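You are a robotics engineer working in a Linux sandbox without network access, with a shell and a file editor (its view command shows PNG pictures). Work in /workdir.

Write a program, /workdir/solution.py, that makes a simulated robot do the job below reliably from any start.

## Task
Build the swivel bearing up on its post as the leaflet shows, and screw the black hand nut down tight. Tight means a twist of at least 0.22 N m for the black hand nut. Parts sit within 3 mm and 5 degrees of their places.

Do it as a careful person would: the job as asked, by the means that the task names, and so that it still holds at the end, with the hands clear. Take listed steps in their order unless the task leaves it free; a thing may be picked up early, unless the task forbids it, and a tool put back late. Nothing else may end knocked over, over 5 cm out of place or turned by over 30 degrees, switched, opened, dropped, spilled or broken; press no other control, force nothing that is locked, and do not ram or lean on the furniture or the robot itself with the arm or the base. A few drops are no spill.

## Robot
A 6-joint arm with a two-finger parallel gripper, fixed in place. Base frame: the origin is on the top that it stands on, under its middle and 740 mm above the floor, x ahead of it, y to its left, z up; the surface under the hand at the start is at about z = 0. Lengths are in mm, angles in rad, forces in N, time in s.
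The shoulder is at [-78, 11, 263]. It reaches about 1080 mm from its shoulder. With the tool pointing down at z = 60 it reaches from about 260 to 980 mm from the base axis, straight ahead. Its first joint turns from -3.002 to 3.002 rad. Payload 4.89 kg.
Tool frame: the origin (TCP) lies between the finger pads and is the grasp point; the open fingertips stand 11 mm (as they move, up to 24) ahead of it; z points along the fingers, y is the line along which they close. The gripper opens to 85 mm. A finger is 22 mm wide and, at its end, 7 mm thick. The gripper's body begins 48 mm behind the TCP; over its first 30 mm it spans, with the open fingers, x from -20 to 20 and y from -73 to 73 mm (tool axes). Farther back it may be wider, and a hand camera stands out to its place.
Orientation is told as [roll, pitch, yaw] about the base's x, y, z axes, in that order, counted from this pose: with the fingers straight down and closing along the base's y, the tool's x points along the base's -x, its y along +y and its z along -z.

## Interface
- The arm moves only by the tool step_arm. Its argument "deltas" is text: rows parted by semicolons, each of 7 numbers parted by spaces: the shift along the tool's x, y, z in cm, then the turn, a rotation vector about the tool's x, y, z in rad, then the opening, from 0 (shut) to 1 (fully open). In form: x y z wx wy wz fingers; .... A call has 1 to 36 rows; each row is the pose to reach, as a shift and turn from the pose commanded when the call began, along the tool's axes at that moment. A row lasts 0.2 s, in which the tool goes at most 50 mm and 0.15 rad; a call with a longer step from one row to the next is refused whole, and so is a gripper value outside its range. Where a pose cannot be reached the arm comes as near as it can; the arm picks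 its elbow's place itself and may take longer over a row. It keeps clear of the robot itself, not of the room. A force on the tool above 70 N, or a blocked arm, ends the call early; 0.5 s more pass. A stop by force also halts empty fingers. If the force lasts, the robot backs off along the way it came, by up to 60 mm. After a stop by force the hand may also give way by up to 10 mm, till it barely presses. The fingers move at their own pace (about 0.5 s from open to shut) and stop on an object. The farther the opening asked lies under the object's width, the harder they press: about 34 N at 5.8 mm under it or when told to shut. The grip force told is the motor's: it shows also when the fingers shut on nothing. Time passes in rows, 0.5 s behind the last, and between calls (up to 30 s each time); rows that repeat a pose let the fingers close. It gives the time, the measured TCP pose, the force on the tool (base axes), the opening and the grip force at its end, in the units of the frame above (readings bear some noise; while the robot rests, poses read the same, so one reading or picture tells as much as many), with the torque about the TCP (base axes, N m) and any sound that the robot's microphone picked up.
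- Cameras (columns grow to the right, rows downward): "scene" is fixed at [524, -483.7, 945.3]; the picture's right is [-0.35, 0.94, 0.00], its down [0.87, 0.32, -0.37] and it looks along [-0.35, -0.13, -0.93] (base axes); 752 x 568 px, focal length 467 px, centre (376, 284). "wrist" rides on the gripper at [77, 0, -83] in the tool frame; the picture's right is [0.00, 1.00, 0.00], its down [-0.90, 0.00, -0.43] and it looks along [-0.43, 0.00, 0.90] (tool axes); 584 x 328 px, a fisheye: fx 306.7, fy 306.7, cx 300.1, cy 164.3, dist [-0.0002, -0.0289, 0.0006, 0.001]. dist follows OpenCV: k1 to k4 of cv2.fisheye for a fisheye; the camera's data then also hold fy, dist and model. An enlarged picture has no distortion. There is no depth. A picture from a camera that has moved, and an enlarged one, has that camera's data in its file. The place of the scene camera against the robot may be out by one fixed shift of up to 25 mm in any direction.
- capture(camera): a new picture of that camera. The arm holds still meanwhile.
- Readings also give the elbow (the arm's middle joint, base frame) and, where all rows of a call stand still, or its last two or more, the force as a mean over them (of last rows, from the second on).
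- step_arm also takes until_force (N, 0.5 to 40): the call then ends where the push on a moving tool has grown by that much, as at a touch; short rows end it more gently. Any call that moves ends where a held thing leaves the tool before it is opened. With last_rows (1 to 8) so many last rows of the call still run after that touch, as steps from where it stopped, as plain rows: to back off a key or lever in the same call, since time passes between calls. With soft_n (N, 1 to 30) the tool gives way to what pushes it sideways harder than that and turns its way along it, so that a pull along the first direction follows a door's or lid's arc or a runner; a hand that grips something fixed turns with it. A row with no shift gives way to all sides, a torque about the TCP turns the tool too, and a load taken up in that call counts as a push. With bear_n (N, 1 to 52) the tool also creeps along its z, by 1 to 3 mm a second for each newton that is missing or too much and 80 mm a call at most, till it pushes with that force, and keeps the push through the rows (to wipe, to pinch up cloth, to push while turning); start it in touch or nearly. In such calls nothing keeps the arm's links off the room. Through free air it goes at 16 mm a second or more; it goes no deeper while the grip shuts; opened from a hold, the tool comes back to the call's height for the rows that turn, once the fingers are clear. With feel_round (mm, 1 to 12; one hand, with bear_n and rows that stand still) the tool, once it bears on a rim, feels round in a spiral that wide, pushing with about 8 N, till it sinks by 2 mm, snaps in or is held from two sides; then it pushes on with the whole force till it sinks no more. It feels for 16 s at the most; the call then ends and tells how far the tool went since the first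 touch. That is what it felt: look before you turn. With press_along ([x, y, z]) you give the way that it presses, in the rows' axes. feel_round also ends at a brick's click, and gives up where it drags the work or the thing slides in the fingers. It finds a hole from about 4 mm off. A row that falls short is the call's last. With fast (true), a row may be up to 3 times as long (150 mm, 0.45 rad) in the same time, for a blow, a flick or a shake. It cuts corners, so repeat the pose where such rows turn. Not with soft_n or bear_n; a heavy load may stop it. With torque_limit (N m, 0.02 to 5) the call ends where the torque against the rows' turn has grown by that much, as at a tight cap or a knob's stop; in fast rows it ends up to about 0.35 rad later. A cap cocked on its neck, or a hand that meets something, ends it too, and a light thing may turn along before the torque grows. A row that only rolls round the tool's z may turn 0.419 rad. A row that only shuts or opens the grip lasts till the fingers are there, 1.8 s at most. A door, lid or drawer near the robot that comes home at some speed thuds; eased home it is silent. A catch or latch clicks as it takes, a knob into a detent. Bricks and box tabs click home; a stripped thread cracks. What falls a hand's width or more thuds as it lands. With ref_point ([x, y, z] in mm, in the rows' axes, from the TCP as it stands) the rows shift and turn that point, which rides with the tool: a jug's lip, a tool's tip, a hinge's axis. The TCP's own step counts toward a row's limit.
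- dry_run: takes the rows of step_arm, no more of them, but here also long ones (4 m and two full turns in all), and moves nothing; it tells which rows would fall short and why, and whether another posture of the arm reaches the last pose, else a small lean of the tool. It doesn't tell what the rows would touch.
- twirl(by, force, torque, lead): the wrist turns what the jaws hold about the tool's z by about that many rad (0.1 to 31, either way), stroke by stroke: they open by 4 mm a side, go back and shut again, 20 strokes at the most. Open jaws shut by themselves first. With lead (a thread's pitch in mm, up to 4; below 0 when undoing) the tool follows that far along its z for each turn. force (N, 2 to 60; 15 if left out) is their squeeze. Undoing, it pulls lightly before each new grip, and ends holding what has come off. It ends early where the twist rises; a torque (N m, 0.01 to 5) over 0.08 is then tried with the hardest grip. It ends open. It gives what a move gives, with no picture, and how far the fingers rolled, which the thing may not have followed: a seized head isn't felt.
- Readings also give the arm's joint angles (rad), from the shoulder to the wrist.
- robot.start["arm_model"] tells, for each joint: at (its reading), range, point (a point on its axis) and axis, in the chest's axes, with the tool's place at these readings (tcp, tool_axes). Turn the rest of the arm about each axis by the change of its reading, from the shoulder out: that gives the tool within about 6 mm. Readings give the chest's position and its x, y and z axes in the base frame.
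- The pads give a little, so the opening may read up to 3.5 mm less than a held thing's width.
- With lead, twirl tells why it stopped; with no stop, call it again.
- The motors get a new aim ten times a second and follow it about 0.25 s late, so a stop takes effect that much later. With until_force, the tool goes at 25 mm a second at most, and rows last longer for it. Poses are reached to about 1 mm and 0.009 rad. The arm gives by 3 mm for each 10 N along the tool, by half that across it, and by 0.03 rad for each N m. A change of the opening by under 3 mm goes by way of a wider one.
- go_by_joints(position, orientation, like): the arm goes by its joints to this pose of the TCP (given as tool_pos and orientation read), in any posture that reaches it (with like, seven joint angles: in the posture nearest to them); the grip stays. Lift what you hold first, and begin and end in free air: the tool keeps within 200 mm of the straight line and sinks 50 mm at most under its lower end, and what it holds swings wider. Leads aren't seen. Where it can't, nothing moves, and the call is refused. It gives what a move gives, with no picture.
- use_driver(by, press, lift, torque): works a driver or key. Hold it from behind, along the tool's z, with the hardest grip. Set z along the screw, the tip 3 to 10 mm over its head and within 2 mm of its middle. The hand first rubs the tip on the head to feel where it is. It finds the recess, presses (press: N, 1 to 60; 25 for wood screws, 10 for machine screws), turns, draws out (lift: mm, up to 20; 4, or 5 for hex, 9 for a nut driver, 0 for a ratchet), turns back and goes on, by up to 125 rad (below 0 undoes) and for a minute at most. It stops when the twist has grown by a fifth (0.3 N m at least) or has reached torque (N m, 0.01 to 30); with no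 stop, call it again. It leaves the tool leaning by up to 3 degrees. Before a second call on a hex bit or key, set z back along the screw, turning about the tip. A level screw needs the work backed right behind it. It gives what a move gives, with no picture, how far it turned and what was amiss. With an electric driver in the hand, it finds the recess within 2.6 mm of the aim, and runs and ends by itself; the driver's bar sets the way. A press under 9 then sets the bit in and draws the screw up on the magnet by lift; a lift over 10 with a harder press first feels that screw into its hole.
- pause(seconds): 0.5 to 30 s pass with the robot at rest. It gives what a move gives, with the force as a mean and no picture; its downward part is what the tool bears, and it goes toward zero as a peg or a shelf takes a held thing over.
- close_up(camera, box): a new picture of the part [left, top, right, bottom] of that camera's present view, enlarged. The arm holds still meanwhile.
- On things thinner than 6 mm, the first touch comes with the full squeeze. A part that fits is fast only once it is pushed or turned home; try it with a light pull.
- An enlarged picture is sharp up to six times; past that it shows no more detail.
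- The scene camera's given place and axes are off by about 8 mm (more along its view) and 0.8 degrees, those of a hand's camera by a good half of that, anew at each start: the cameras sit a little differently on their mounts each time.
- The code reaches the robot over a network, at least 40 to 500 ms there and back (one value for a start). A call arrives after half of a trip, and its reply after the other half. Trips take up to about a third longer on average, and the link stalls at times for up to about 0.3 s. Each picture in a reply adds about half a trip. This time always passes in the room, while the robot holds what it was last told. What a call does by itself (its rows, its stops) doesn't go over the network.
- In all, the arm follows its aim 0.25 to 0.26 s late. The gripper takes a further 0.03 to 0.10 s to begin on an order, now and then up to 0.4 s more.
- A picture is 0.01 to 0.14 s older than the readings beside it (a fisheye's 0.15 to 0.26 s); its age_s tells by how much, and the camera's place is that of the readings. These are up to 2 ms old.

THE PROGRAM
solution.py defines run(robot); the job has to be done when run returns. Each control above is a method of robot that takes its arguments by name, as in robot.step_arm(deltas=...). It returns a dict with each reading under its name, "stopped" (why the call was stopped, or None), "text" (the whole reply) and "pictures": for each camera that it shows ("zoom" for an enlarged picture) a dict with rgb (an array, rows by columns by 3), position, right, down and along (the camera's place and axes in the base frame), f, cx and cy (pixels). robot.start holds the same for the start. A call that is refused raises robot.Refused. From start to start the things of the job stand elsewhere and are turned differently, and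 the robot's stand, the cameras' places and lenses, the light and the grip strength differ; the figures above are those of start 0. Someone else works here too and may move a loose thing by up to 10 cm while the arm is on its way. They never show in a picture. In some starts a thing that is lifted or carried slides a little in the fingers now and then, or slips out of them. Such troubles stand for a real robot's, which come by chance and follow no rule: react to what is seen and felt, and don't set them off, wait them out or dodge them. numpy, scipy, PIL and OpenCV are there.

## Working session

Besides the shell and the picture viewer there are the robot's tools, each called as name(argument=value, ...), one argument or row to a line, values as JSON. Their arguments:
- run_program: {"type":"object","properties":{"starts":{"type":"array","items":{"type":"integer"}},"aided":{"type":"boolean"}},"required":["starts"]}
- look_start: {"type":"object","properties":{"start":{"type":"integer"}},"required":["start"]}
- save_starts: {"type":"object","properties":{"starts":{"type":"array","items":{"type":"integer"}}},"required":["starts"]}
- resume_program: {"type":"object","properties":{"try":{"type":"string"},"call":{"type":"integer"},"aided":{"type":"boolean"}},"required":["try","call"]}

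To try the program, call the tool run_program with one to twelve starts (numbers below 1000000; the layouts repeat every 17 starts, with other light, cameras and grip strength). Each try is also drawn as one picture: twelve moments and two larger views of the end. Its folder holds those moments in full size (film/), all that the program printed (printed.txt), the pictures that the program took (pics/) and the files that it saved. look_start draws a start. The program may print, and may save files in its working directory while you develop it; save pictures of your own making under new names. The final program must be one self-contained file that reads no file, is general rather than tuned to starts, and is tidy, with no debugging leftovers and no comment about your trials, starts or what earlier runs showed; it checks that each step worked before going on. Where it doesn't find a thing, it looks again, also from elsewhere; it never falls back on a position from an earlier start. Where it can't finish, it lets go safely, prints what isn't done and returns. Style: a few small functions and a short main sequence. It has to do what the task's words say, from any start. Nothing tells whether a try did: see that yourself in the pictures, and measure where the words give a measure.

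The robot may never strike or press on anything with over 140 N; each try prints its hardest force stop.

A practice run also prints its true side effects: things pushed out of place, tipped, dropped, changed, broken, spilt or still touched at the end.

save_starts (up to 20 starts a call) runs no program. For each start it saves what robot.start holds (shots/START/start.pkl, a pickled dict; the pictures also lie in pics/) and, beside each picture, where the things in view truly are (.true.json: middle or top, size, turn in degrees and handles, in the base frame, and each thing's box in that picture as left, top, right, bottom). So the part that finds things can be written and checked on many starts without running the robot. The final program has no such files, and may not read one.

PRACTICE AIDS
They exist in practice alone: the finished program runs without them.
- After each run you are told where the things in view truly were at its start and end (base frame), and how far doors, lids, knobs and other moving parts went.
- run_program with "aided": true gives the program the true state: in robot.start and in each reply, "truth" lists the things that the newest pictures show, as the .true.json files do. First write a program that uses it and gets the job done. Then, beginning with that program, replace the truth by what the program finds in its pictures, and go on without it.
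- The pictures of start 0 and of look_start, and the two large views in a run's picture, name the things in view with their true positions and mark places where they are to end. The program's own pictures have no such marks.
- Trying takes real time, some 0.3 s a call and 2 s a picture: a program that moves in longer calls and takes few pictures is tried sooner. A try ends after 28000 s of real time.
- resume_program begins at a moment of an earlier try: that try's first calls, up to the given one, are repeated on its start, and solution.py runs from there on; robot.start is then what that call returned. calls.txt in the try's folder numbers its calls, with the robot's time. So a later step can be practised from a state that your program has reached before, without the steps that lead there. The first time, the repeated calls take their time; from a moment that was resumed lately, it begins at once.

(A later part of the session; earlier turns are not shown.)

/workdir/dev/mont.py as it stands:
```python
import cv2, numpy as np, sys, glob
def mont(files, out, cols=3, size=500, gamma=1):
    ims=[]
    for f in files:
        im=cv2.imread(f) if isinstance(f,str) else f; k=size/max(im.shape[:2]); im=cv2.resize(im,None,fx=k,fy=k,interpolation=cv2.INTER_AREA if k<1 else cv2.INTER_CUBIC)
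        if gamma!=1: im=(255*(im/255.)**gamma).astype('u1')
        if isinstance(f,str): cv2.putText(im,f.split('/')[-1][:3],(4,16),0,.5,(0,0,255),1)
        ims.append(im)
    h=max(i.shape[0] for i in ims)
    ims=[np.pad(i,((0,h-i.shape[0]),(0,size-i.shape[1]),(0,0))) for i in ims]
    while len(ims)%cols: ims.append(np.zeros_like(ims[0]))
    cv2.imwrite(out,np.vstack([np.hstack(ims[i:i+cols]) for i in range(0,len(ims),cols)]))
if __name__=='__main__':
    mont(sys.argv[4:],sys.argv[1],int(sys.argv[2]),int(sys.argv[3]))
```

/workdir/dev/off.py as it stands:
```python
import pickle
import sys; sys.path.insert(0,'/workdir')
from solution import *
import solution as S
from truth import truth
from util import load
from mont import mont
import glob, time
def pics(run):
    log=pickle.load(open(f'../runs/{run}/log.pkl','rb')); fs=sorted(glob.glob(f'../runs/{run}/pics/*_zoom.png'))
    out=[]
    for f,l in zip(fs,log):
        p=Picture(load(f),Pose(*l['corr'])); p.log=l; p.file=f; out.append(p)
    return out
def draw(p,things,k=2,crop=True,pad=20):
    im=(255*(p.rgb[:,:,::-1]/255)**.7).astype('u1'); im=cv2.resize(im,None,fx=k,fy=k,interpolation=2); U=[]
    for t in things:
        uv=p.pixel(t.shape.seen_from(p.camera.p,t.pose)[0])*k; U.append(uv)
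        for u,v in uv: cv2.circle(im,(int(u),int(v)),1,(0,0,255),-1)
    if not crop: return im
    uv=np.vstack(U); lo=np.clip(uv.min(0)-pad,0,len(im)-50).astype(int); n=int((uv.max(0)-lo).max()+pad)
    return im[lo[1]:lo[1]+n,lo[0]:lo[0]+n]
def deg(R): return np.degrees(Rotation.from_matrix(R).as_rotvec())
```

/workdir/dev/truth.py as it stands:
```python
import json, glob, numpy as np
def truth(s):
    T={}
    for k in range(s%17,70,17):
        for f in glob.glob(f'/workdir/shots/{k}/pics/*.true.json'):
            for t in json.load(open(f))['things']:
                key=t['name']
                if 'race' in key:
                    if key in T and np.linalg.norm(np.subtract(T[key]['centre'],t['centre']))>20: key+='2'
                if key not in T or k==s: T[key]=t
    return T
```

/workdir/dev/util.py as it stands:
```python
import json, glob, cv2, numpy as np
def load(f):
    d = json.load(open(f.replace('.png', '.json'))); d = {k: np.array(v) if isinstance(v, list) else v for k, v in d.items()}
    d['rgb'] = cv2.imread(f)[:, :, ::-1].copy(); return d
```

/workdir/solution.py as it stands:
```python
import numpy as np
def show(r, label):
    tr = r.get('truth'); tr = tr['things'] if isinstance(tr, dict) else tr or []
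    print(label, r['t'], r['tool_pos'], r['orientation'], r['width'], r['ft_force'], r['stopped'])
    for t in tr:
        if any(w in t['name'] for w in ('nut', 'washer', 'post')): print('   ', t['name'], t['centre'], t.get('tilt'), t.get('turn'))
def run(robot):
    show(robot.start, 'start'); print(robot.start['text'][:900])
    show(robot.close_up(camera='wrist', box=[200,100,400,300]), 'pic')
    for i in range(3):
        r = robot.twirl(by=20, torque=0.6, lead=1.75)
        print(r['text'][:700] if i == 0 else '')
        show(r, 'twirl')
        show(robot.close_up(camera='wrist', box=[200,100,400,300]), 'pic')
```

```bash
cd /workdir; cp dev/v2.py solution.py; python3 -c "
from PIL import Image
import json
d='runs/035_start1025/'
a=Image.open(d+'film/09_884s.png'); b=Image.open(d+'film/10_1173s.png'); print(a.size)
c=Image.open(d+'pics/319_zoom.png'); print(c.size)
W=Image.new('RGB',(1500,1000))
w,h=a.size
for i,im in enumerate((a,b)):
    W.paste(im.crop((int(.28*w),int(.33*h),int(.5*w),int(.62*h))).resize((500,500),Image.LANCZOS),(0,500*i))
w,h=c.size
W.paste(c.crop((int(.27*w),int(.22*h),int(.75*w),int(.70*h))).resize((1000,1000),Image.LANCZOS).point(lambda v:int(255*(v/255)**0.6)),(500,0))
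W.save('/tmp/m.png')
for n in (297,319,339): print(json.load(open(d+'pics/%d_zoom.json'%n)))
"
```

```text
(640, 400)
(584, 584)
{'position': [314.3, -156.4, 274.9], 'right': [0.7016, 0.7125, -0.0041], 'down': [0.6427, -0.6304, 0.4353], 'along': [0.3076, -0.3081, -0.9002], 'f': 584.1, 'cx': 289.4, 'cy': 201.8, 'age_s': 0.187}
{'position': [378.1, -288.1, 276.4], 'right': [-0.991, -0.1336, 0.0048], 'down': [-0.1182, 0.8919, 0.4364], 'along': [-0.0625, 0.4319, -0.8997], 'f': 592.0, 'cx': 298.7, 'cy': 198.3, 'age_s': 0.185}
{'position': [373.2, -286.6, 278.7], 'right': [-0.9973, -0.0732, -0.0066], 'down': [-0.0689, 0.8998, 0.4306], 'along': [-0.0256, 0.43, -0.9025], 'f': 594.7, 'cx': 286.8, 'cy': 195.6, 'age_s': 0.192}
```

View /tmp/m.png

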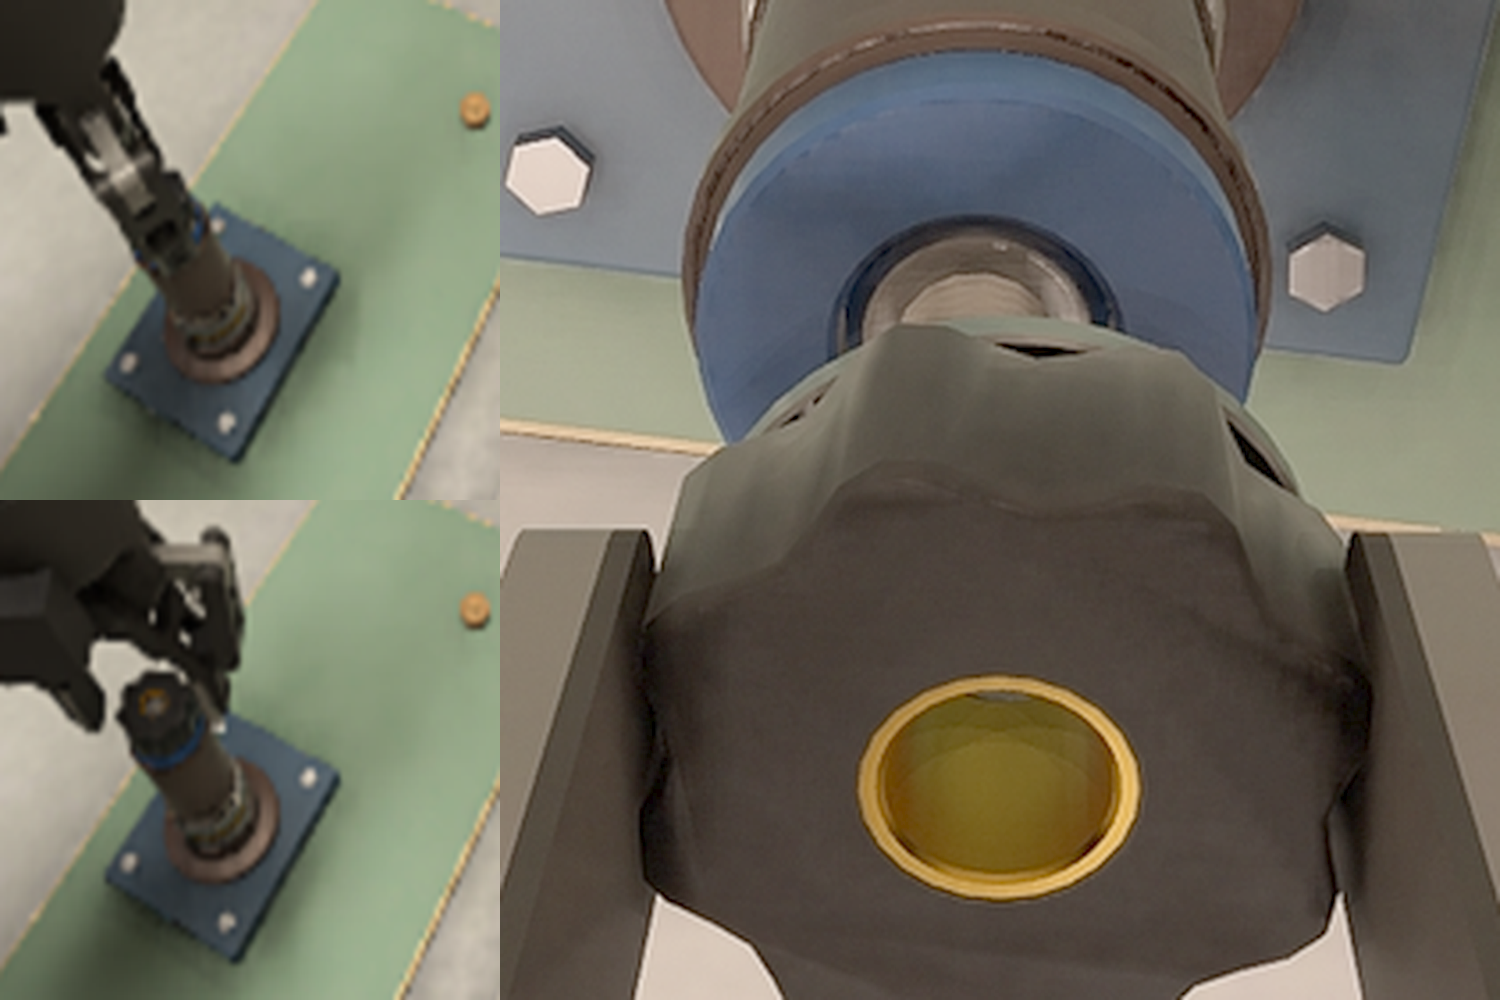

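```bash
cd /workdir; grep -h -i "hand nut.*true lean" runs/*/notes.txt | awk '{for(i=1;i<=NF;i++) if($i=="true") print $(i+2)}' | sort | uniq -c; grep -l -i "DROP black" runs/*/notes.txt; for f in $(grep -l -i "DROP black" runs/*/notes.txt); do echo == $f; sed -n '/DROP black/,$p' $f | grep -v "dry\|near\|hand " | cut -c1-190 | head -14; done
```

```text
     15 0
      2 21
      1 33
      1 34
      1 93
runs/028_start53/notes.txt
runs/028_start55/notes.txt
== runs/028_start53/notes.txt
70   on post 0.80 [0.2 -0.1 9.1] 0.51
71   on post 0.76 [0.1 -0.0 7.6] 0.53
72   on post 0.72 [-0.0 0.3 8.0] 0.75
73   grip 40.10 [-0.56 -0.58 0.84] tilt 0.00 pitch 0.01 [-1.6 -3.0 0.1]
74   stop stopped in row 5: the force on the tool changed by as much as was aske [469.6 -109.4 169.8] [0.50 -0.90 -0.10] 40.10
74   nut touch [-0.0 0.1 7.8] [0.50 -0.90 -0.10]
74   stop stopped in row 5: it sank and bears again, or is held from two sides;  [469.7 -109.4 169.8] [0.70 -0.40 -0.10] 40.10
74   nut felt [0.1 0.1 7.8] [0.70 -0.40 -0.10]
74    rolled 15.53 6 None [0.02 0.01 -0.01]
74   twirl 3.54 [-0.30 -0.10 -0.20]
74    rolled 14.85 7 the twist at the wrist rose to the torque asked for [0.01 0.01 -0.03]
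74   stop the twist at the wrist rose to the torque asked for [470.7 -109.3 161.3] [0.20 0.70 0.40] 58.60
74   twirl -0.66 [0.20 0.70 0.40]
75   on post 0.68 [-0.0 0.0 -1.2] 0.83
== runs/028_start55/notes.txt
64   on post None
65   on post None
66   on post None
71   grip 39.00 [-0.45 -0.01 -0.13] tilt 0.75 pitch 1.18 [-1.8 -0.3 0.9]
72   set down [636.5 -179.0 30.7]
72   stop stopped in row 18: the force on the tool changed by as much as was ask [636.6 -180.0 30.6] [0.40 0.00 0.20] 38.90
74   grip 38.80 [-0.81 -0.26 -0.06] tilt 0.00 pitch 0.00 [-0.60 -0.60 0.10]
75   stop stopped in row 5: the force on the tool changed by as much as was aske [467.9 -159.7 171.6] [0.9 1.1 -3.3] 38.80
75   nut touch [-0.4 0.2 8.2] [0.9 1.1 -3.3]
75   stop stopped in row 5: it sank and bears again, or is held from two sides;  [467.8 -159.7 171.6] [-1.00 -0.30 0.00] 38.80
75   nut felt [-0.4 0.1 8.2] [-1.00 -0.30 0.00]
75    rolled 18.85 7 None [0.03 0.00 0.01]
75   twirl 3.75 [0.00 0.30 0.30]
75    rolled 11.71 6 the twist at the wrist rose to the torque asked for [-0.02 -0.01 0.00]
```

```bash
cd /workdir/dev; python3 -c "
from mont import mont
import glob
fs=[]
for s in (1026,1027,1031):
    p=sorted(glob.glob('/workdir/runs/035_start%d/pics/*_zoom.png'%s)); fs+=p[-3:]
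fs+=['/workdir/runs/035_start1025/pics/%s_zoom.png'%n for n in (287,297,355)]
mont(fs,'/tmp/m.png',3,450)
"
```

```text
(no output)
```

View /tmp/m.png

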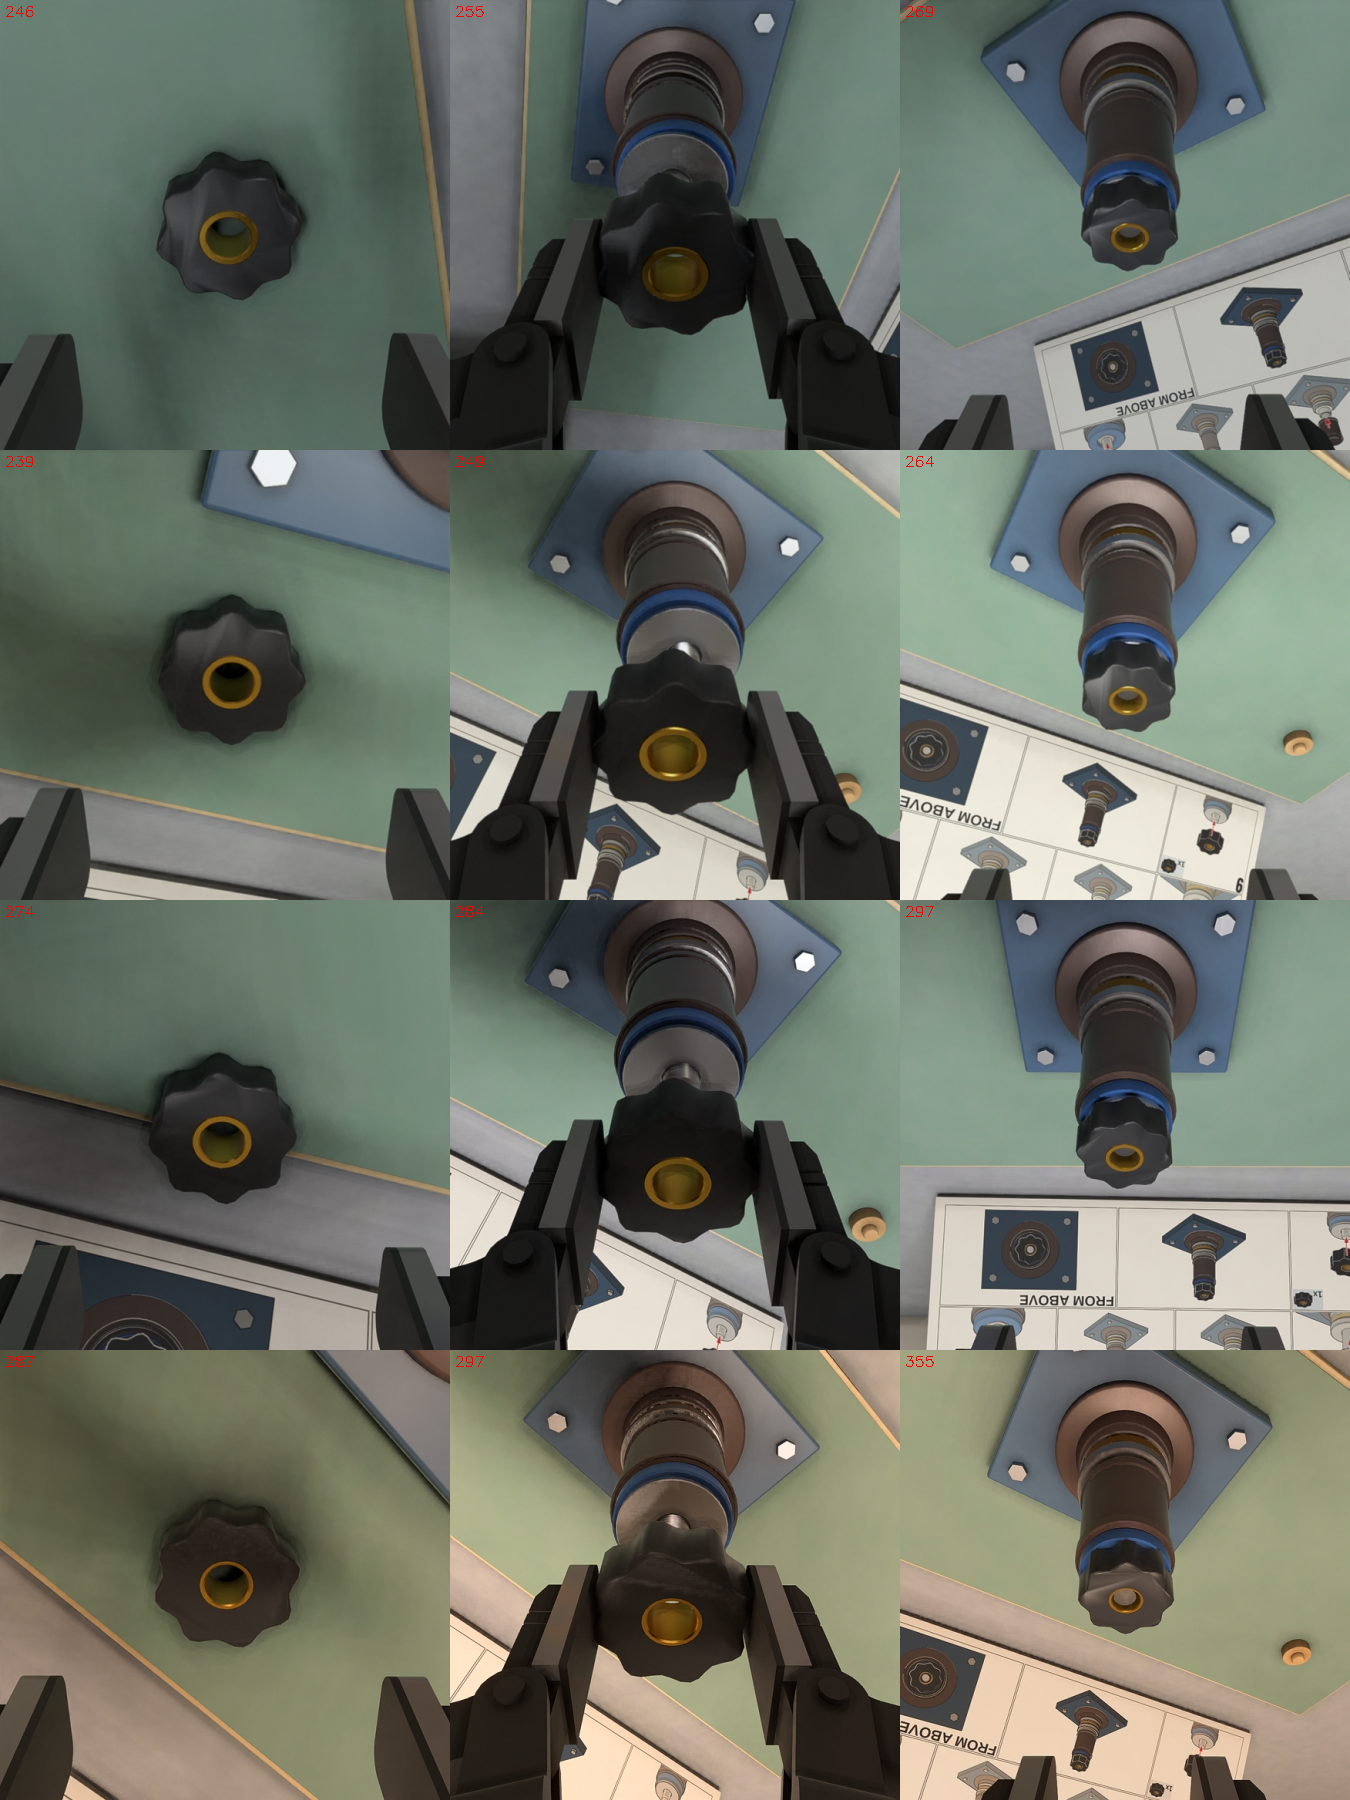

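```bash
cd /workdir/src; cat c_vision.py; cat e_bench.py | sed -n 1,200p
```

```text
# ------------------------------------------------------------------ vision

class Picture:
    def __init__(self, data, correction=Pose()):
        self.given = Pose(data['position'], np.column_stack([data[k] for k in ('right', 'down', 'along')]))
        self.camera = self.given @ correction
        self.f, self.centre, self.lens = data['f'], [data['cx'], data['cy']], data.get('dist')
        self.rgb = np.float32(data['rgb'])
        self.soft = cv2.GaussianBlur(255 * (self.rgb / 255) ** 0.7, (0, 0), 1.0)

    def pixel(self, points):
        own = self.camera.local(points)
        if self.lens is None:
            return own[..., :2] / np.maximum(own[..., 2:], 1) * self.f + self.centre
        t = np.arctan2(norm(own[..., :2]), own[..., 2])[..., None]
        bent = t * np.polyval([*self.lens[::-1], 1], t * t)
        return unit(own[..., :2]) * bent * self.f + self.centre

    def shows(self, points):
        pixels = self.pixel(points)
        return ((pixels > 1) & (pixels < np.array(self.rgb.shape[1::-1]) - 1)).all(-1)

    def sample(self, image, points):
        pixels = np.float32(np.clip(self.pixel(points) - 0.5, -9, 9999))
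        return cv2.remap(image, pixels, None, cv2.INTER_LINEAR, borderMode=cv2.BORDER_REPLICATE)

    def grain(self, point):
        """The size of a pixel at this point."""
        return norm(point - self.camera.p) / self.f

    def edge_field(self, points, step):
        """Edge directions on a grid of points, as complex doubled angles of length 0 to 1."""
        blur = max(0.3, 0.4 * step / self.grain(points.mean((0, 1))))
        patch = self.sample(cv2.GaussianBlur(self.soft, (0, 0), blur), points)
        field = ((cv2.Sobel(patch, -1, 1, 0) + 1j * cv2.Sobel(patch, -1, 0, 1)) ** 2).sum(2) / 64
        return field / (abs(field) + 60) * self.shows(points)


def matches(field, pattern_for, options):
    """For each option's pattern, best first: its score, its shift from the field's middle, the option."""
    size = [fft.next_fast_len(len(field))] * 2
    spectrum, found = fft.fft2(np.complex64(field), size), []
    for option in options:
        pattern = np.complex64(pattern_for(option))
        span = len(field) - len(pattern) + 1
        scores = fft.ifft2(spectrum * fft.fft2(pattern, size).conj()).real[:span, :span]
        row, column = divmod(scores.argmax(), span)
        found.append((scores.max(), (column * X + row * Y) - (span // 2) * (X + Y), option))
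    return sorted(found, key=lambda match: -match[0])


def search(picture, shape, middle, axes, reach):
    """The likeliest poses with one of these sets of axes, shifted across the view by up to reach."""
    eye, half = picture.camera.p, int(1.15 * shape.size)
    sight = Pose(middle, toward(unit(eye - middle)))

    def outline(R):
        points, normals, _ = shape.seen_from(eye, Pose(middle, R))
        own, normals = sight.local(points), normals @ sight.R
        cells = own[:, :2] / (1 - own[:, 2:] / norm(eye - middle))
        columns, rows = np.clip(np.round(cells).astype(int) + half, 0, 2 * half).T
        pattern = np.zeros((2 * half + 1, 2 * half + 1), complex)
        pattern[rows, columns] = (normals[:, 0] + 1j * normals[:, 1]) ** 2
        return pattern / abs(pattern).sum() - (pattern != 0) * pattern.sum() / abs(pattern).sum() ** 2
    found = matches(picture.edge_field(sight(grid(half + reach, 1)), 1), outline, axes)
    unlike = [match for match in found[4:] if angle(match[2][:, 2], found[0][2][:, 2]) > 0.6]
    upright = [match for match in found[4:] if match[2][2, 2] > 0.8]
    chosen = found[:4] + unlike[:2] + upright[:2]
    return [Thing(shape, Pose(sight(shift), R)) for score, shift, R in chosen if score > 0.2]


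def edge_offsets(picture, points, normals, reach):
    """How far along its normal each point's nearest edge lies, and its weight (0 to 1)."""
    step = max(0.7 * picture.grain(points[0]), 0.12)
    ticks = np.arange(-int(reach / step) - 3, int(reach / step) + 4) * step
    values = picture.sample(picture.soft, points[:, None] + normals[:, None] * ticks[:, None])
    slope = norm(values[:, 2:] - values[:, :-2])
    inner, ticks = slope[:, 1:-1], ticks[2:-2]
    peak = (inner >= slope[:, 2:]) & (inner > slope[:, :-2]) & (inner > 2.5)
    each = np.arange(len(points))
    k = (peak * np.sqrt(inner) * np.exp(-1.5 * (ticks / reach) ** 2)).argmax(1)
    before, top, after = slope[each, k], slope[each, k + 1], slope[each, k + 2]
    offset = ticks[k] + step * 0.5 * (before - after) / np.minimum(before - 2 * top + after, -1e-6)
    offset = np.where(peak[each, k], offset, 0)
    weight = peak[each, k] * np.minimum(top / 10, 1) / (1 + (offset / (0.4 * reach)) ** 2)
    return offset, weight * picture.shows(points)


FREE = (0.1, 0.1, 0.1, 100, 100, 100)
UPRIGHT = (0.1, 0.1, 1e5, 1e8, 1e8, 100)


def refine(pictures, thing, stiffness=FREE, keep=None, calibrate=False):
    """Fits a thing's pose to the pictures' edges; with calibrate, the camera's mount too.

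    stiffness holds back shifts and turns about the thing's own axes; keep picks the edge points.
    """
    pose = thing.pose
    brake = np.diag([*stiffness, *([0.1] * 3 + [1e4] * 3 if calibrate else [1e14] * 6)])
    for reach in (3, 2.5, 2, 1.5, 1.5, 1, 1, 0.8, 0.8):
        normal, pull = brake.copy(), np.zeros(12)
        for picture in pictures:
            camera = picture.camera
            points, normals, _ = thing.shape.seen_from(camera.p, pose)
            offset, weight = edge_offsets(picture, points, normals, reach)
            weight = weight * keep(points) if keep else weight
            slopes = np.hstack([normals @ pose.R, np.cross(points - pose.p, normals) @ pose.R,
                                -normals @ camera.R, -np.cross(points - camera.p, normals) @ camera.R])
            normal += slopes.T @ (slopes * weight[:, None])
            pull += slopes.T @ (weight * offset)
        change = np.linalg.solve(normal, pull)
        pose = pose @ Pose(change[:3], turn(change[3:6]))
        for picture in pictures if calibrate else []:
            picture.camera = picture.camera @ Pose(change[6:9], turn(change[9:]))
    return Thing(thing.shape, pose, np.mean([rate(p, thing.shape, pose, keep) for p in pictures]))


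def rate(picture, shape, pose, keep=None):
    """How well a part at this pose explains the picture (0 to 1): bore and rim, in all directions."""
    points, normals, _ = shape.seen_from(picture.camera.p, pose)
    offset, weight = edge_offsets(picture, points, normals, 1.2)
    along = unit(np.cross(normals, picture.camera.p - points))
    steps = np.stack([normals, -normals, along, -along], 1) * 0.8 * picture.grain(pose.p)
    values = picture.sample(picture.soft, (points + normals * offset[:, None])[:, None] + steps)
    across, lengthwise = norm(values[:, ::2] - values[:, 1::2]).T ** 2
    kept = (keep(points) if keep else np.ones(len(points))) + 1e-9
    weight = weight * kept * np.maximum(across - lengthwise, 0) / (across + lengthwise + 1e-6)
    in_bore = norm(pose.local(points)[:, :2]) < shape.bore + 2
    bore, rim = ((weight[k].sum() + 9 * weight.sum() / kept.sum()) / (kept[k].sum() + 9) for k in (in_bore, ~in_bore))
    share = weight / (weight.sum() + 1e-6)
    parallel = abs(share @ (normals @ picture.camera.R @ [1, 1j, 0]) ** 2)
    one_sided = norm((share - kept / kept.sum()) @ unit(picture.pixel(points) - picture.pixel(pose.p)))
    return np.sqrt(bore * rim) * (1 - parallel ** 2 - 2 * one_sided ** 2)


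def looks_like(picture, shape, pose):
    """Whether the faces have the part's colour, and show balls only on the cage."""
    faces = shape.seen_from(picture.camera.p, pose)[2]
    r, g, b = picture.sample(picture.rgb, faces[None])[0].T + 3
    around = picture.sample(picture.rgb, (pose.p + 1.5 * shape.size * spokes(24))[None])[0] + 3
    dark = np.mean(r + g + b < 0.75 * np.percentile(around.sum(1), 70))
    top = shape.half * np.sign(pose.local(picture.camera.p)[2])
    track = picture.sample(picture.soft, pose(17.3 * spokes(60) + top * Z)[None])[0]
    balls = norm(abs(np.exp(10j * circle(60)) @ track)) / 60
    blue = np.percentile(b / r, 60)
    checks = {NUT: dark > 0.45, HUB: dark > 0.45, RACE: balls < 8, CAGE: balls > 4}
    return blue > 1.3 if shape is BLUE else blue < 1.7 and checks.get(shape, True)


@lru_cache(maxsize=None)
def leanings(shape, most=np.pi):
    """Sets of axes that the part may have, leaning by at most so much."""
    most = min(most, np.pi if shape.sided else 1.7)
    axes = [toward(turn(Z * t) @ turn(Y * lean) @ Z)
            for lean in np.arange(0, most + 0.01, np.pi / 14)
            for t in circle(int(28 * np.sin(lean)) + 1)]
    return np.array([R @ turn(Z * spin) for R in axes for spin in ((0, 0.26, 0.52) if shape.lobes else (0,))])


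def fits(pictures, guesses, **options):
    """Fits of these guesses, and of the best ones again after a slight tilt, since double edges mislead."""
    first = sorted((refine(pictures, guess, **options) for guess in guesses), key=lambda thing: -thing.score)
    seeds = dict.fromkeys(first[:1] + [t for t in first if t.pose.axis[2] > 0.8][:1])
    return first + [refine(pictures, Thing(t.shape, t.pose @ Pose(R=turn(0.14 * way))), **options)
                    for t in seeds if t.score > 0.25 for way in spokes(5)]


def locate(picture, shape, middle, axes, reach, **options):
    return best(fits([picture], search(picture, shape, middle, axes, reach), **options))


def best(things, least=0.25):
    return max((t for t in things if t and t.score > least), key=lambda thing: thing.score, default=None)


def round_spots(picture, middle, radius):
    """Places near the table where edges run in all directions, the clearest first."""
    points = grid(1.3 * radius, 1.5) + middle
    field = picture.edge_field(points, 1.5)
    disc = np.float32(norm(grid(28, 1.5)) < 28)
    disc /= disc.sum()
    total, *parts = (cv2.filter2D(part, -1, disc) for part in (abs(field), field.real, field.imag))
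    strength = total - np.hypot(*parts)
    strength = cv2.GaussianBlur(strength, (0, 0), 4)
    peak = (strength == cv2.dilate(strength, np.ones((17, 17)))) & (strength > 0.06)
    return points[peak][np.argsort(-strength[peak])]


def likeliest(picture, things, highest=31):
    """The best of these fits that looks right and could rest so; upright ones are likelier."""
    things = [Thing(t.shape, t.pose, t.score * (0.85 if t.shape.sided and t.pose.axis[2] < 0.7 else 1))
              for t in things if -0.045 * norm(t.pose.p - picture.camera.p) < t.shape.foot(t.pose) < highest]
    return best(t for t in things if t.score > 0.25 and looks_like(picture, t.shape, t.pose))


def identify(picture, spot, shapes, wanted=None):
    """The part of these shapes that fits best at a spot, or None; the wanted one may lie any way up."""
    guesses = [search(picture, shape, on_level(picture.camera.p, spot, min(shape.half, 22) + 9),
                      leanings(shape, np.pi if shape in (HUB, wanted) else 0.7), 24) for shape in shapes]
    return likeliest(picture, fits([picture], sum(guesses, [])))


def find_pattern(picture, feature, pattern, around, reach, yaws, step):
    """Where a level pattern, up to 700 across, best matches a feature of the colours."""
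    points = grid(350 + reach, step) + around
    field = feature(*(picture.sample(picture.rgb, points) + 3).transpose(2, 0, 1)) * picture.shows(points)

    def cells(R):
        values = pattern(*(grid(350, step) @ R)[..., :2].transpose(2, 0, 1))
        return values / abs(values).sum()
    score, shift, R = matches(field, cells, [turn(Z * yaw) for yaw in yaws])[0]
    return score, Pose(around + shift * step, R)


def find_board(picture, around, reach, yaws, step):
    """The green board; its y runs from the post's side to the leaflet's."""
    def green(r, g, b):
        return np.clip((np.log(g * g / (r * b)) - 0.17) / 0.06, -1, 1) * (b < 1.1 * g) - (b >= 1.1 * g)

    def board(x, y):
        edge = np.maximum(abs(x) - 296, abs(y) - 121)
        plate = (abs(x) < 65) & (abs(y + 35) < 55)
        return np.clip(-edge / step, -1, 1) * (edge < 25) - 2.0 * plate
    return find_pattern(picture, green, board, around * (X + Y) + MAT * Z, reach, yaws, step)


def find_leaflet(picture, board):
    """The middle of the leaflet's foot line; its y runs away from the board."""
    def cream(r, g, b):
        return np.log(r) + 2 * np.log(r / b)

    def paper(r, g, b):
        return np.clip(cream(r, g, b) - table, 0, 0.3)

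    def foot(x, y):
        sheet = (abs(x) < 210) & (y > 0) & (y < 15)
        beside = (abs(x) < 260) & (y > -21) & (y < 15) & ~sheet
        return sheet / sheet.sum() - beside / beside.sum()
    behind = picture.sample(picture.rgb, board(np.linspace([[-300, 142, -MAT]], [[300, 142, -MAT]], 40)))
    table = np.median(cream(*(behind + 3).T))
    yaws = np.arctan2(board.R[1, 0], board.R[0, 0]) + np.arange(-0.15, 0.15, 0.015)
    found = [find_pattern(picture, paper, foot, board([x, 185, -MAT]), 50, yaws, 3) for x in (-180, -90, 0, 90, 180)]
    return max(found, key=lambda match: match[0])[1]


# --------------------------------------------------------------- the bench

class Bench:
    """What is known to stand on the table, and the room that it leaves the arm."""

    def __init__(self):
        self.board = self.leaflet = self.post = None
        self.loose, self.built, self.views = [], [], []

    def on_post(self, height):
        return self.post.pose.p * (X + Y) + height * Z

    def from_leaflet(self, points):
        x, y, z = np.moveaxis(self.leaflet.local(points), -1, 0)
        return np.max([0.5 * z - 0.866 * y - 5, abs(x) - 222, z - 270, y - 200], 0)

    def ground(self, point):
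        """The height of what a part lies on at this place."""
        x, y, _ = self.board.local(point)
        if np.hypot(x + 220, y - 50) < 12:
            return STAND_TOP
        return PLATE if abs(x) < 65 and abs(y + 35) < 55 else MAT * (abs(x) < 301 and abs(y) < 126)

    def laid(self, thing, eye):
        """The thing, moved along the line of sight until it rests exactly, if it lies flat."""
        rise = self.ground(thing.pose.p) + thing.shape.half - thing.pose.p[2]
        if norm(thing.pose.axis[:2]) > 0.08 or abs(rise) > 0.025 * norm(eye - thing.pose.p):
            return thing
        middle = on_level(eye, thing.pose.p, thing.pose.p[2] + rise)
        return Thing(thing.shape, Pose(middle, thing.pose.R), thing.score)

    def distance(self, points):
        """The distance of each point from the nearest thing."""
        gaps = [box_distance(points, (17, -40, 87), (138, 175, 14)),  # the robot's stand
                drum_distance(points - (60, 0, 0), 80, 0, 335),
                drum_distance(points - (-80, -170, 0), 30, 0, 2000)]
        if self.board is None:
            return np.min(gaps + [points[..., 2] - 290], 0)
        own = self.board.local(points) + MAT * Z
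        gaps += [own[..., 2], 580 + own[..., 0], 380 - own[..., 1],  # table and walls
                 box_distance(own, 0, (301, 126, MAT)),
                 box_distance(own, (0, -35, 0), (66, 56, PLATE)),  # the post's plate and its bolts
                 drum_distance(abs(own + 35 * Y) - (50, 40, 0), 7, 0, PLATE + 5),
                 drum_distance(own - (-220, 50, 0), 13, 0, STAND_TOP),  # the washer's stand
                 self.from_leaflet(points)]
        gaps += [thing.distance(points) for thing in [self.post] + self.built]
        gaps += [thing.distance(points) - 3 for thing in self.loose]
        return np.min(gaps, 0)

    def room(self, pose, width, load=None, shifts=0 * X):
        """The gaps left round the fingers and round the rest of the arm at this tool pose, for each shift."""
        q = joints_for(pose)
        if q is None:
            return np.full((2, *shifts.shape[:-1]), -99.0)
        elbow, first, second, third, _ = skeleton(q)
        links = np.vstack([np.linspace(elbow, first, 8), np.linspace(first, second, 3), third])
        balls = hand_balls(round(width, 1))
        if load:
            balls = np.vstack([balls, [*load.pose.p, load.shape.size]])
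        radii = np.r_[balls[:, 3], [45] * len(links)]
        gaps = self.distance(np.vstack([pose(balls[:, :3]), links]) + shifts[..., None, :]) - radii
        return np.array([gaps[..., radii == 0].min(-1), gaps[..., radii > 0].min(-1)])

    def in_sight(self, eye, points, spare):
        """For each point, whether its line of sight is free up to the last stretch."""
        reach = np.arange(spare, norm(eye - points).min(initial=900), 8)
        way = points[:, None] + unit(eye - points)[:, None] * reach[:, None]
        return (self.board is None) | (self.distance(way).min(1) > 0)

    def route(self, start, goal, width, load=None):
        """A free way for the tool: up, across by the joints and down. None if there is none."""
        ends = [self.room(pose, width, load).min() for pose in (start, goal)]
        for outward, height in product((0, 120), (0, 130, 220, 300, 380)):
            up, over = (pose + Z * max(0, height - pose.p[2]) + outward * unit((pose.p - SHOULDER) * (X + Y))
                        for pose in (start, goal))
            first, last = joints_for(up), joints_for(over)
            if first is None or last is None:
                continue
            legs = [(line(start, up), min(ends[0] - 1, 15)), (joint_way(first, last), min(*ends, 25) - 1),
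                    (line(over, goal), min(ends[1] - 1, 15))]
            if all(self.room(pose, width, load).min() >= least for leg, least in legs for pose in leg):
                return [pose for leg, _ in legs for pose in leg]

    def relist(self, things):
        """Keeps the best sightings: one for a place, and no more of a shape than there are."""
        self.loose = []
        for thing in sorted(things, key=lambda t: -t.score):
            count = sum(t.shape is thing.shape for t in self.built + self.loose)
            apart = all(norm(t.pose.p - thing.pose.p) > 26 for t in self.loose)
            if apart and thing.score > 0.2 and count < sum(shape is thing.shape for shape, _ in STACK):
                self.loose.append(thing)
```

```bash
cd /workdir; cat src/a_geometry.py; cat dev/rec.py; cat dev/sumry.sh
```

```text
"""Builds the swivel bearing on its post and screws the hand nut down.

Lengths are in mm, angles in rad, forces in N. All things are found with the
wrist camera, by fitting their known outlines to the edges in its pictures.
"""
import re
from functools import lru_cache
from itertools import islice, product

import cv2
import numpy as np
from scipy import fft
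from scipy.spatial.transform import Rotation

X, Y, Z = np.eye(3)
MAT, PLATE, POST_TOP, STAND_TOP = 11.0, 25.0, 147.0, 20.0  # heights over the table
LEAD = 1.75  # the thread's pitch
TORQUE, TIGHT = 0.6, 0.45  # N m: peak twists asked for and accepted; the steady twist is about half


class Stuck(Exception):
    """A step could not be done."""


# ---------------------------------------------------------------- geometry

def norm(v):
    return np.sqrt((v * v).sum(-1))


def unit(v):
    return v / (norm(v)[..., None] + 1e-12)


def turn(vector):
    return cv2.Rodrigues(np.asarray(vector, float))[0]


def angle(a, b):
    """The angle between two directions, or between two sets of axes."""
    cos = a @ b if a.ndim == 1 else (np.sum(a * b) - 1) / 2
    return np.arccos(np.clip(cos, -1, 1))


def toward(axis):
    """The shortest turn that takes the vertical to this axis."""
    return turn(unit(np.cross(Z, axis) + 1e-9 * X) * angle(Z, axis))


def circle(count):
    return np.arange(count) * 2 * np.pi / count


def spokes(count):
    """Level directions, evenly spread."""
    return np.outer(np.cos(circle(count)), X) + np.outer(np.sin(circle(count)), Y)


def grid(half, step):
    """A level square of points round the origin; rows grow with y."""
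    ticks = np.arange(-int(half / step), int(half / step) + 1) * step
    return ticks[None, :, None] * X + ticks[:, None, None] * Y


class Pose:
    """A place p and the axes R (as columns) that stand there."""

    def __init__(self, p=(0, 0, 0), R=np.eye(3)):
        self.p, self.R, self.axis = np.asarray(p, float), R, R[:, 2]

    def __call__(self, points):
        return np.asarray(points) @ self.R.T + self.p

    def __matmul__(self, other):
        return Pose(self(other.p), self.R @ other.R)

    def __add__(self, shift):
        return Pose(self.p + shift, self.R)

    def local(self, points):
        return (points - self.p) @ self.R

    def inverse(self):
        return Pose(-self.p @ self.R, self.R.T)

    def turned(self, vector):
        return Pose(self.p, turn(vector) @ self.R)


def line(start, end, step=40.0):
    """Poses along a straight way, without its first one."""
    twist = Rotation.from_matrix(end.R @ start.R.T).as_rotvec()
    count = int(max(norm(end.p - start.p) / step, norm(twist) / 0.13)) + 1
    return [start.turned(twist * k) + (end.p - start.p) * k
            for k in np.arange(1, count + 1) / count]


def on_level(eye, point, height):
    """Where the line of sight through a point has this height."""
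    return point + (eye - point) * (height - point[2]) / (eye - point)[2]


def box_distance(points, middle, half):
    over = np.abs(points - middle) - half
    return norm(np.maximum(over, 0)) + np.minimum(over.max(-1), 0)


def drum_distance(points, radius, low, high):
    """Distance from an upright cylinder round the origin."""
    out = norm(points[..., :2]) - radius
    over = np.maximum(low - points[..., 2], points[..., 2] - high)
    return np.where((out > 0) & (over > 0), np.hypot(out, over), np.maximum(out, over))


from off import *
NAMES={'steel bearing race':RACE,'brass ball cage':CAGE,'white lower bush':WHITE,'brown swivel hub':HUB,'blue upper bush':BLUE,'wide top washer':WASHER,'black hand nut':NUT}
SH=[RACE,CAGE,WHITE,HUB,BLUE,WASHER,NUT]; AB=dict(zip(SH,'RCWHBwN'))
def data(s):
    run=f'014_start{s}' if s<10 else f'015_start{s}'
    b=pickle.load(open(f'../runs/{run}/bench.pkl','rb')); B=Bench(); B.board=Pose(*b['board']); B.post=Thing(POST,Pose(b['post']))
    P=pics(run)
    w=Picture(load(sorted(glob.glob(f'../runs/{run}/pics/*wrist.png'))[1]),Pose(*P[-1].log['corr']))
    B.leaflet=find_leaflet(w,B.board)
    P=[p for p in P if p.log['radius']==190]
    T=[(NAMES[t['name']],np.array(t['centre']),t['tilt']) for t in truth(s).values() if t['name'] in NAMES]
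    return B,P,T
STARTS=[s for s in range(17) if s!=3]
#!/bin/bash
# usage: sumry.sh 024  -> only unusual lines
for d in /workdir/runs/$1_*; do echo "== $(basename $d): $(tr '\n' ' ' < $d/printed.txt | cut -c1-200) dry $(grep -c dry $d/notes.txt)"; grep -E "gone|no grasp|not there|set down|blocked|SOUND|not seen|on post None|wrist board|^[0-9]+ post|stop " $d/notes.txt | grep -v -E "as much as was|torque asked" | cut -c1-${2:-150} | head -${3:-10}; done
```

```bash
cd /workdir/dev; cat off.py | head -30; python3 -c "
from PIL import Image
W=Image.new('RGB',(1600,1600))
fs=[('1025/pics/287',(.5,.5)),('1025/pics/297',(.5,.57)),('1027/pics/239',(.51,.5)),('1027/pics/249',(.5,.63))]
for i,(f,(cx,cy)) in enumerate(fs):
    c=Image.open('/workdir/runs/035_start'+f+'_zoom.png'); w,h=c.size
    W.paste(c.crop((int((cx-.21)*w),int((cy-.21)*h),int((cx+.21)*w),int((cy+.21)*h))).resize((800,800),Image.LANCZOS).point(lambda v:int(255*(v/255)**0.6)),(800*(i%2),800*(i//2)))
W.save('/tmp/m.png')"
```

```text
import pickle
import sys; sys.path.insert(0,'/workdir')
from solution import *
import solution as S
from truth import truth
from util import load
from mont import mont
import glob, time
def pics(run):
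    log=pickle.load(open(f'../runs/{run}/log.pkl','rb')); fs=sorted(glob.glob(f'../runs/{run}/pics/*_zoom.png'))
    out=[]
    for f,l in zip(fs,log):
        p=Picture(load(f),Pose(*l['corr'])); p.log=l; p.file=f; out.append(p)
    return out
def draw(p,things,k=2,crop=True,pad=20):
    im=(255*(p.rgb[:,:,::-1]/255)**.7).astype('u1'); im=cv2.resize(im,None,fx=k,fy=k,interpolation=2); U=[]
    for t in things:
        uv=p.pixel(t.shape.seen_from(p.camera.p,t.pose)[0])*k; U.append(uv)
        for u,v in uv: cv2.circle(im,(int(u),int(v)),1,(0,0,255),-1)
    if not crop: return im
    uv=np.vstack(U); lo=np.clip(uv.min(0)-pad,0,len(im)-50).astype(int); n=int((uv.max(0)-lo).max()+pad)
    return im[lo[1]:lo[1]+n,lo[0]:lo[0]+n]
def deg(R): return np.degrees(Rotation.from_matrix(R).as_rotvec())
```

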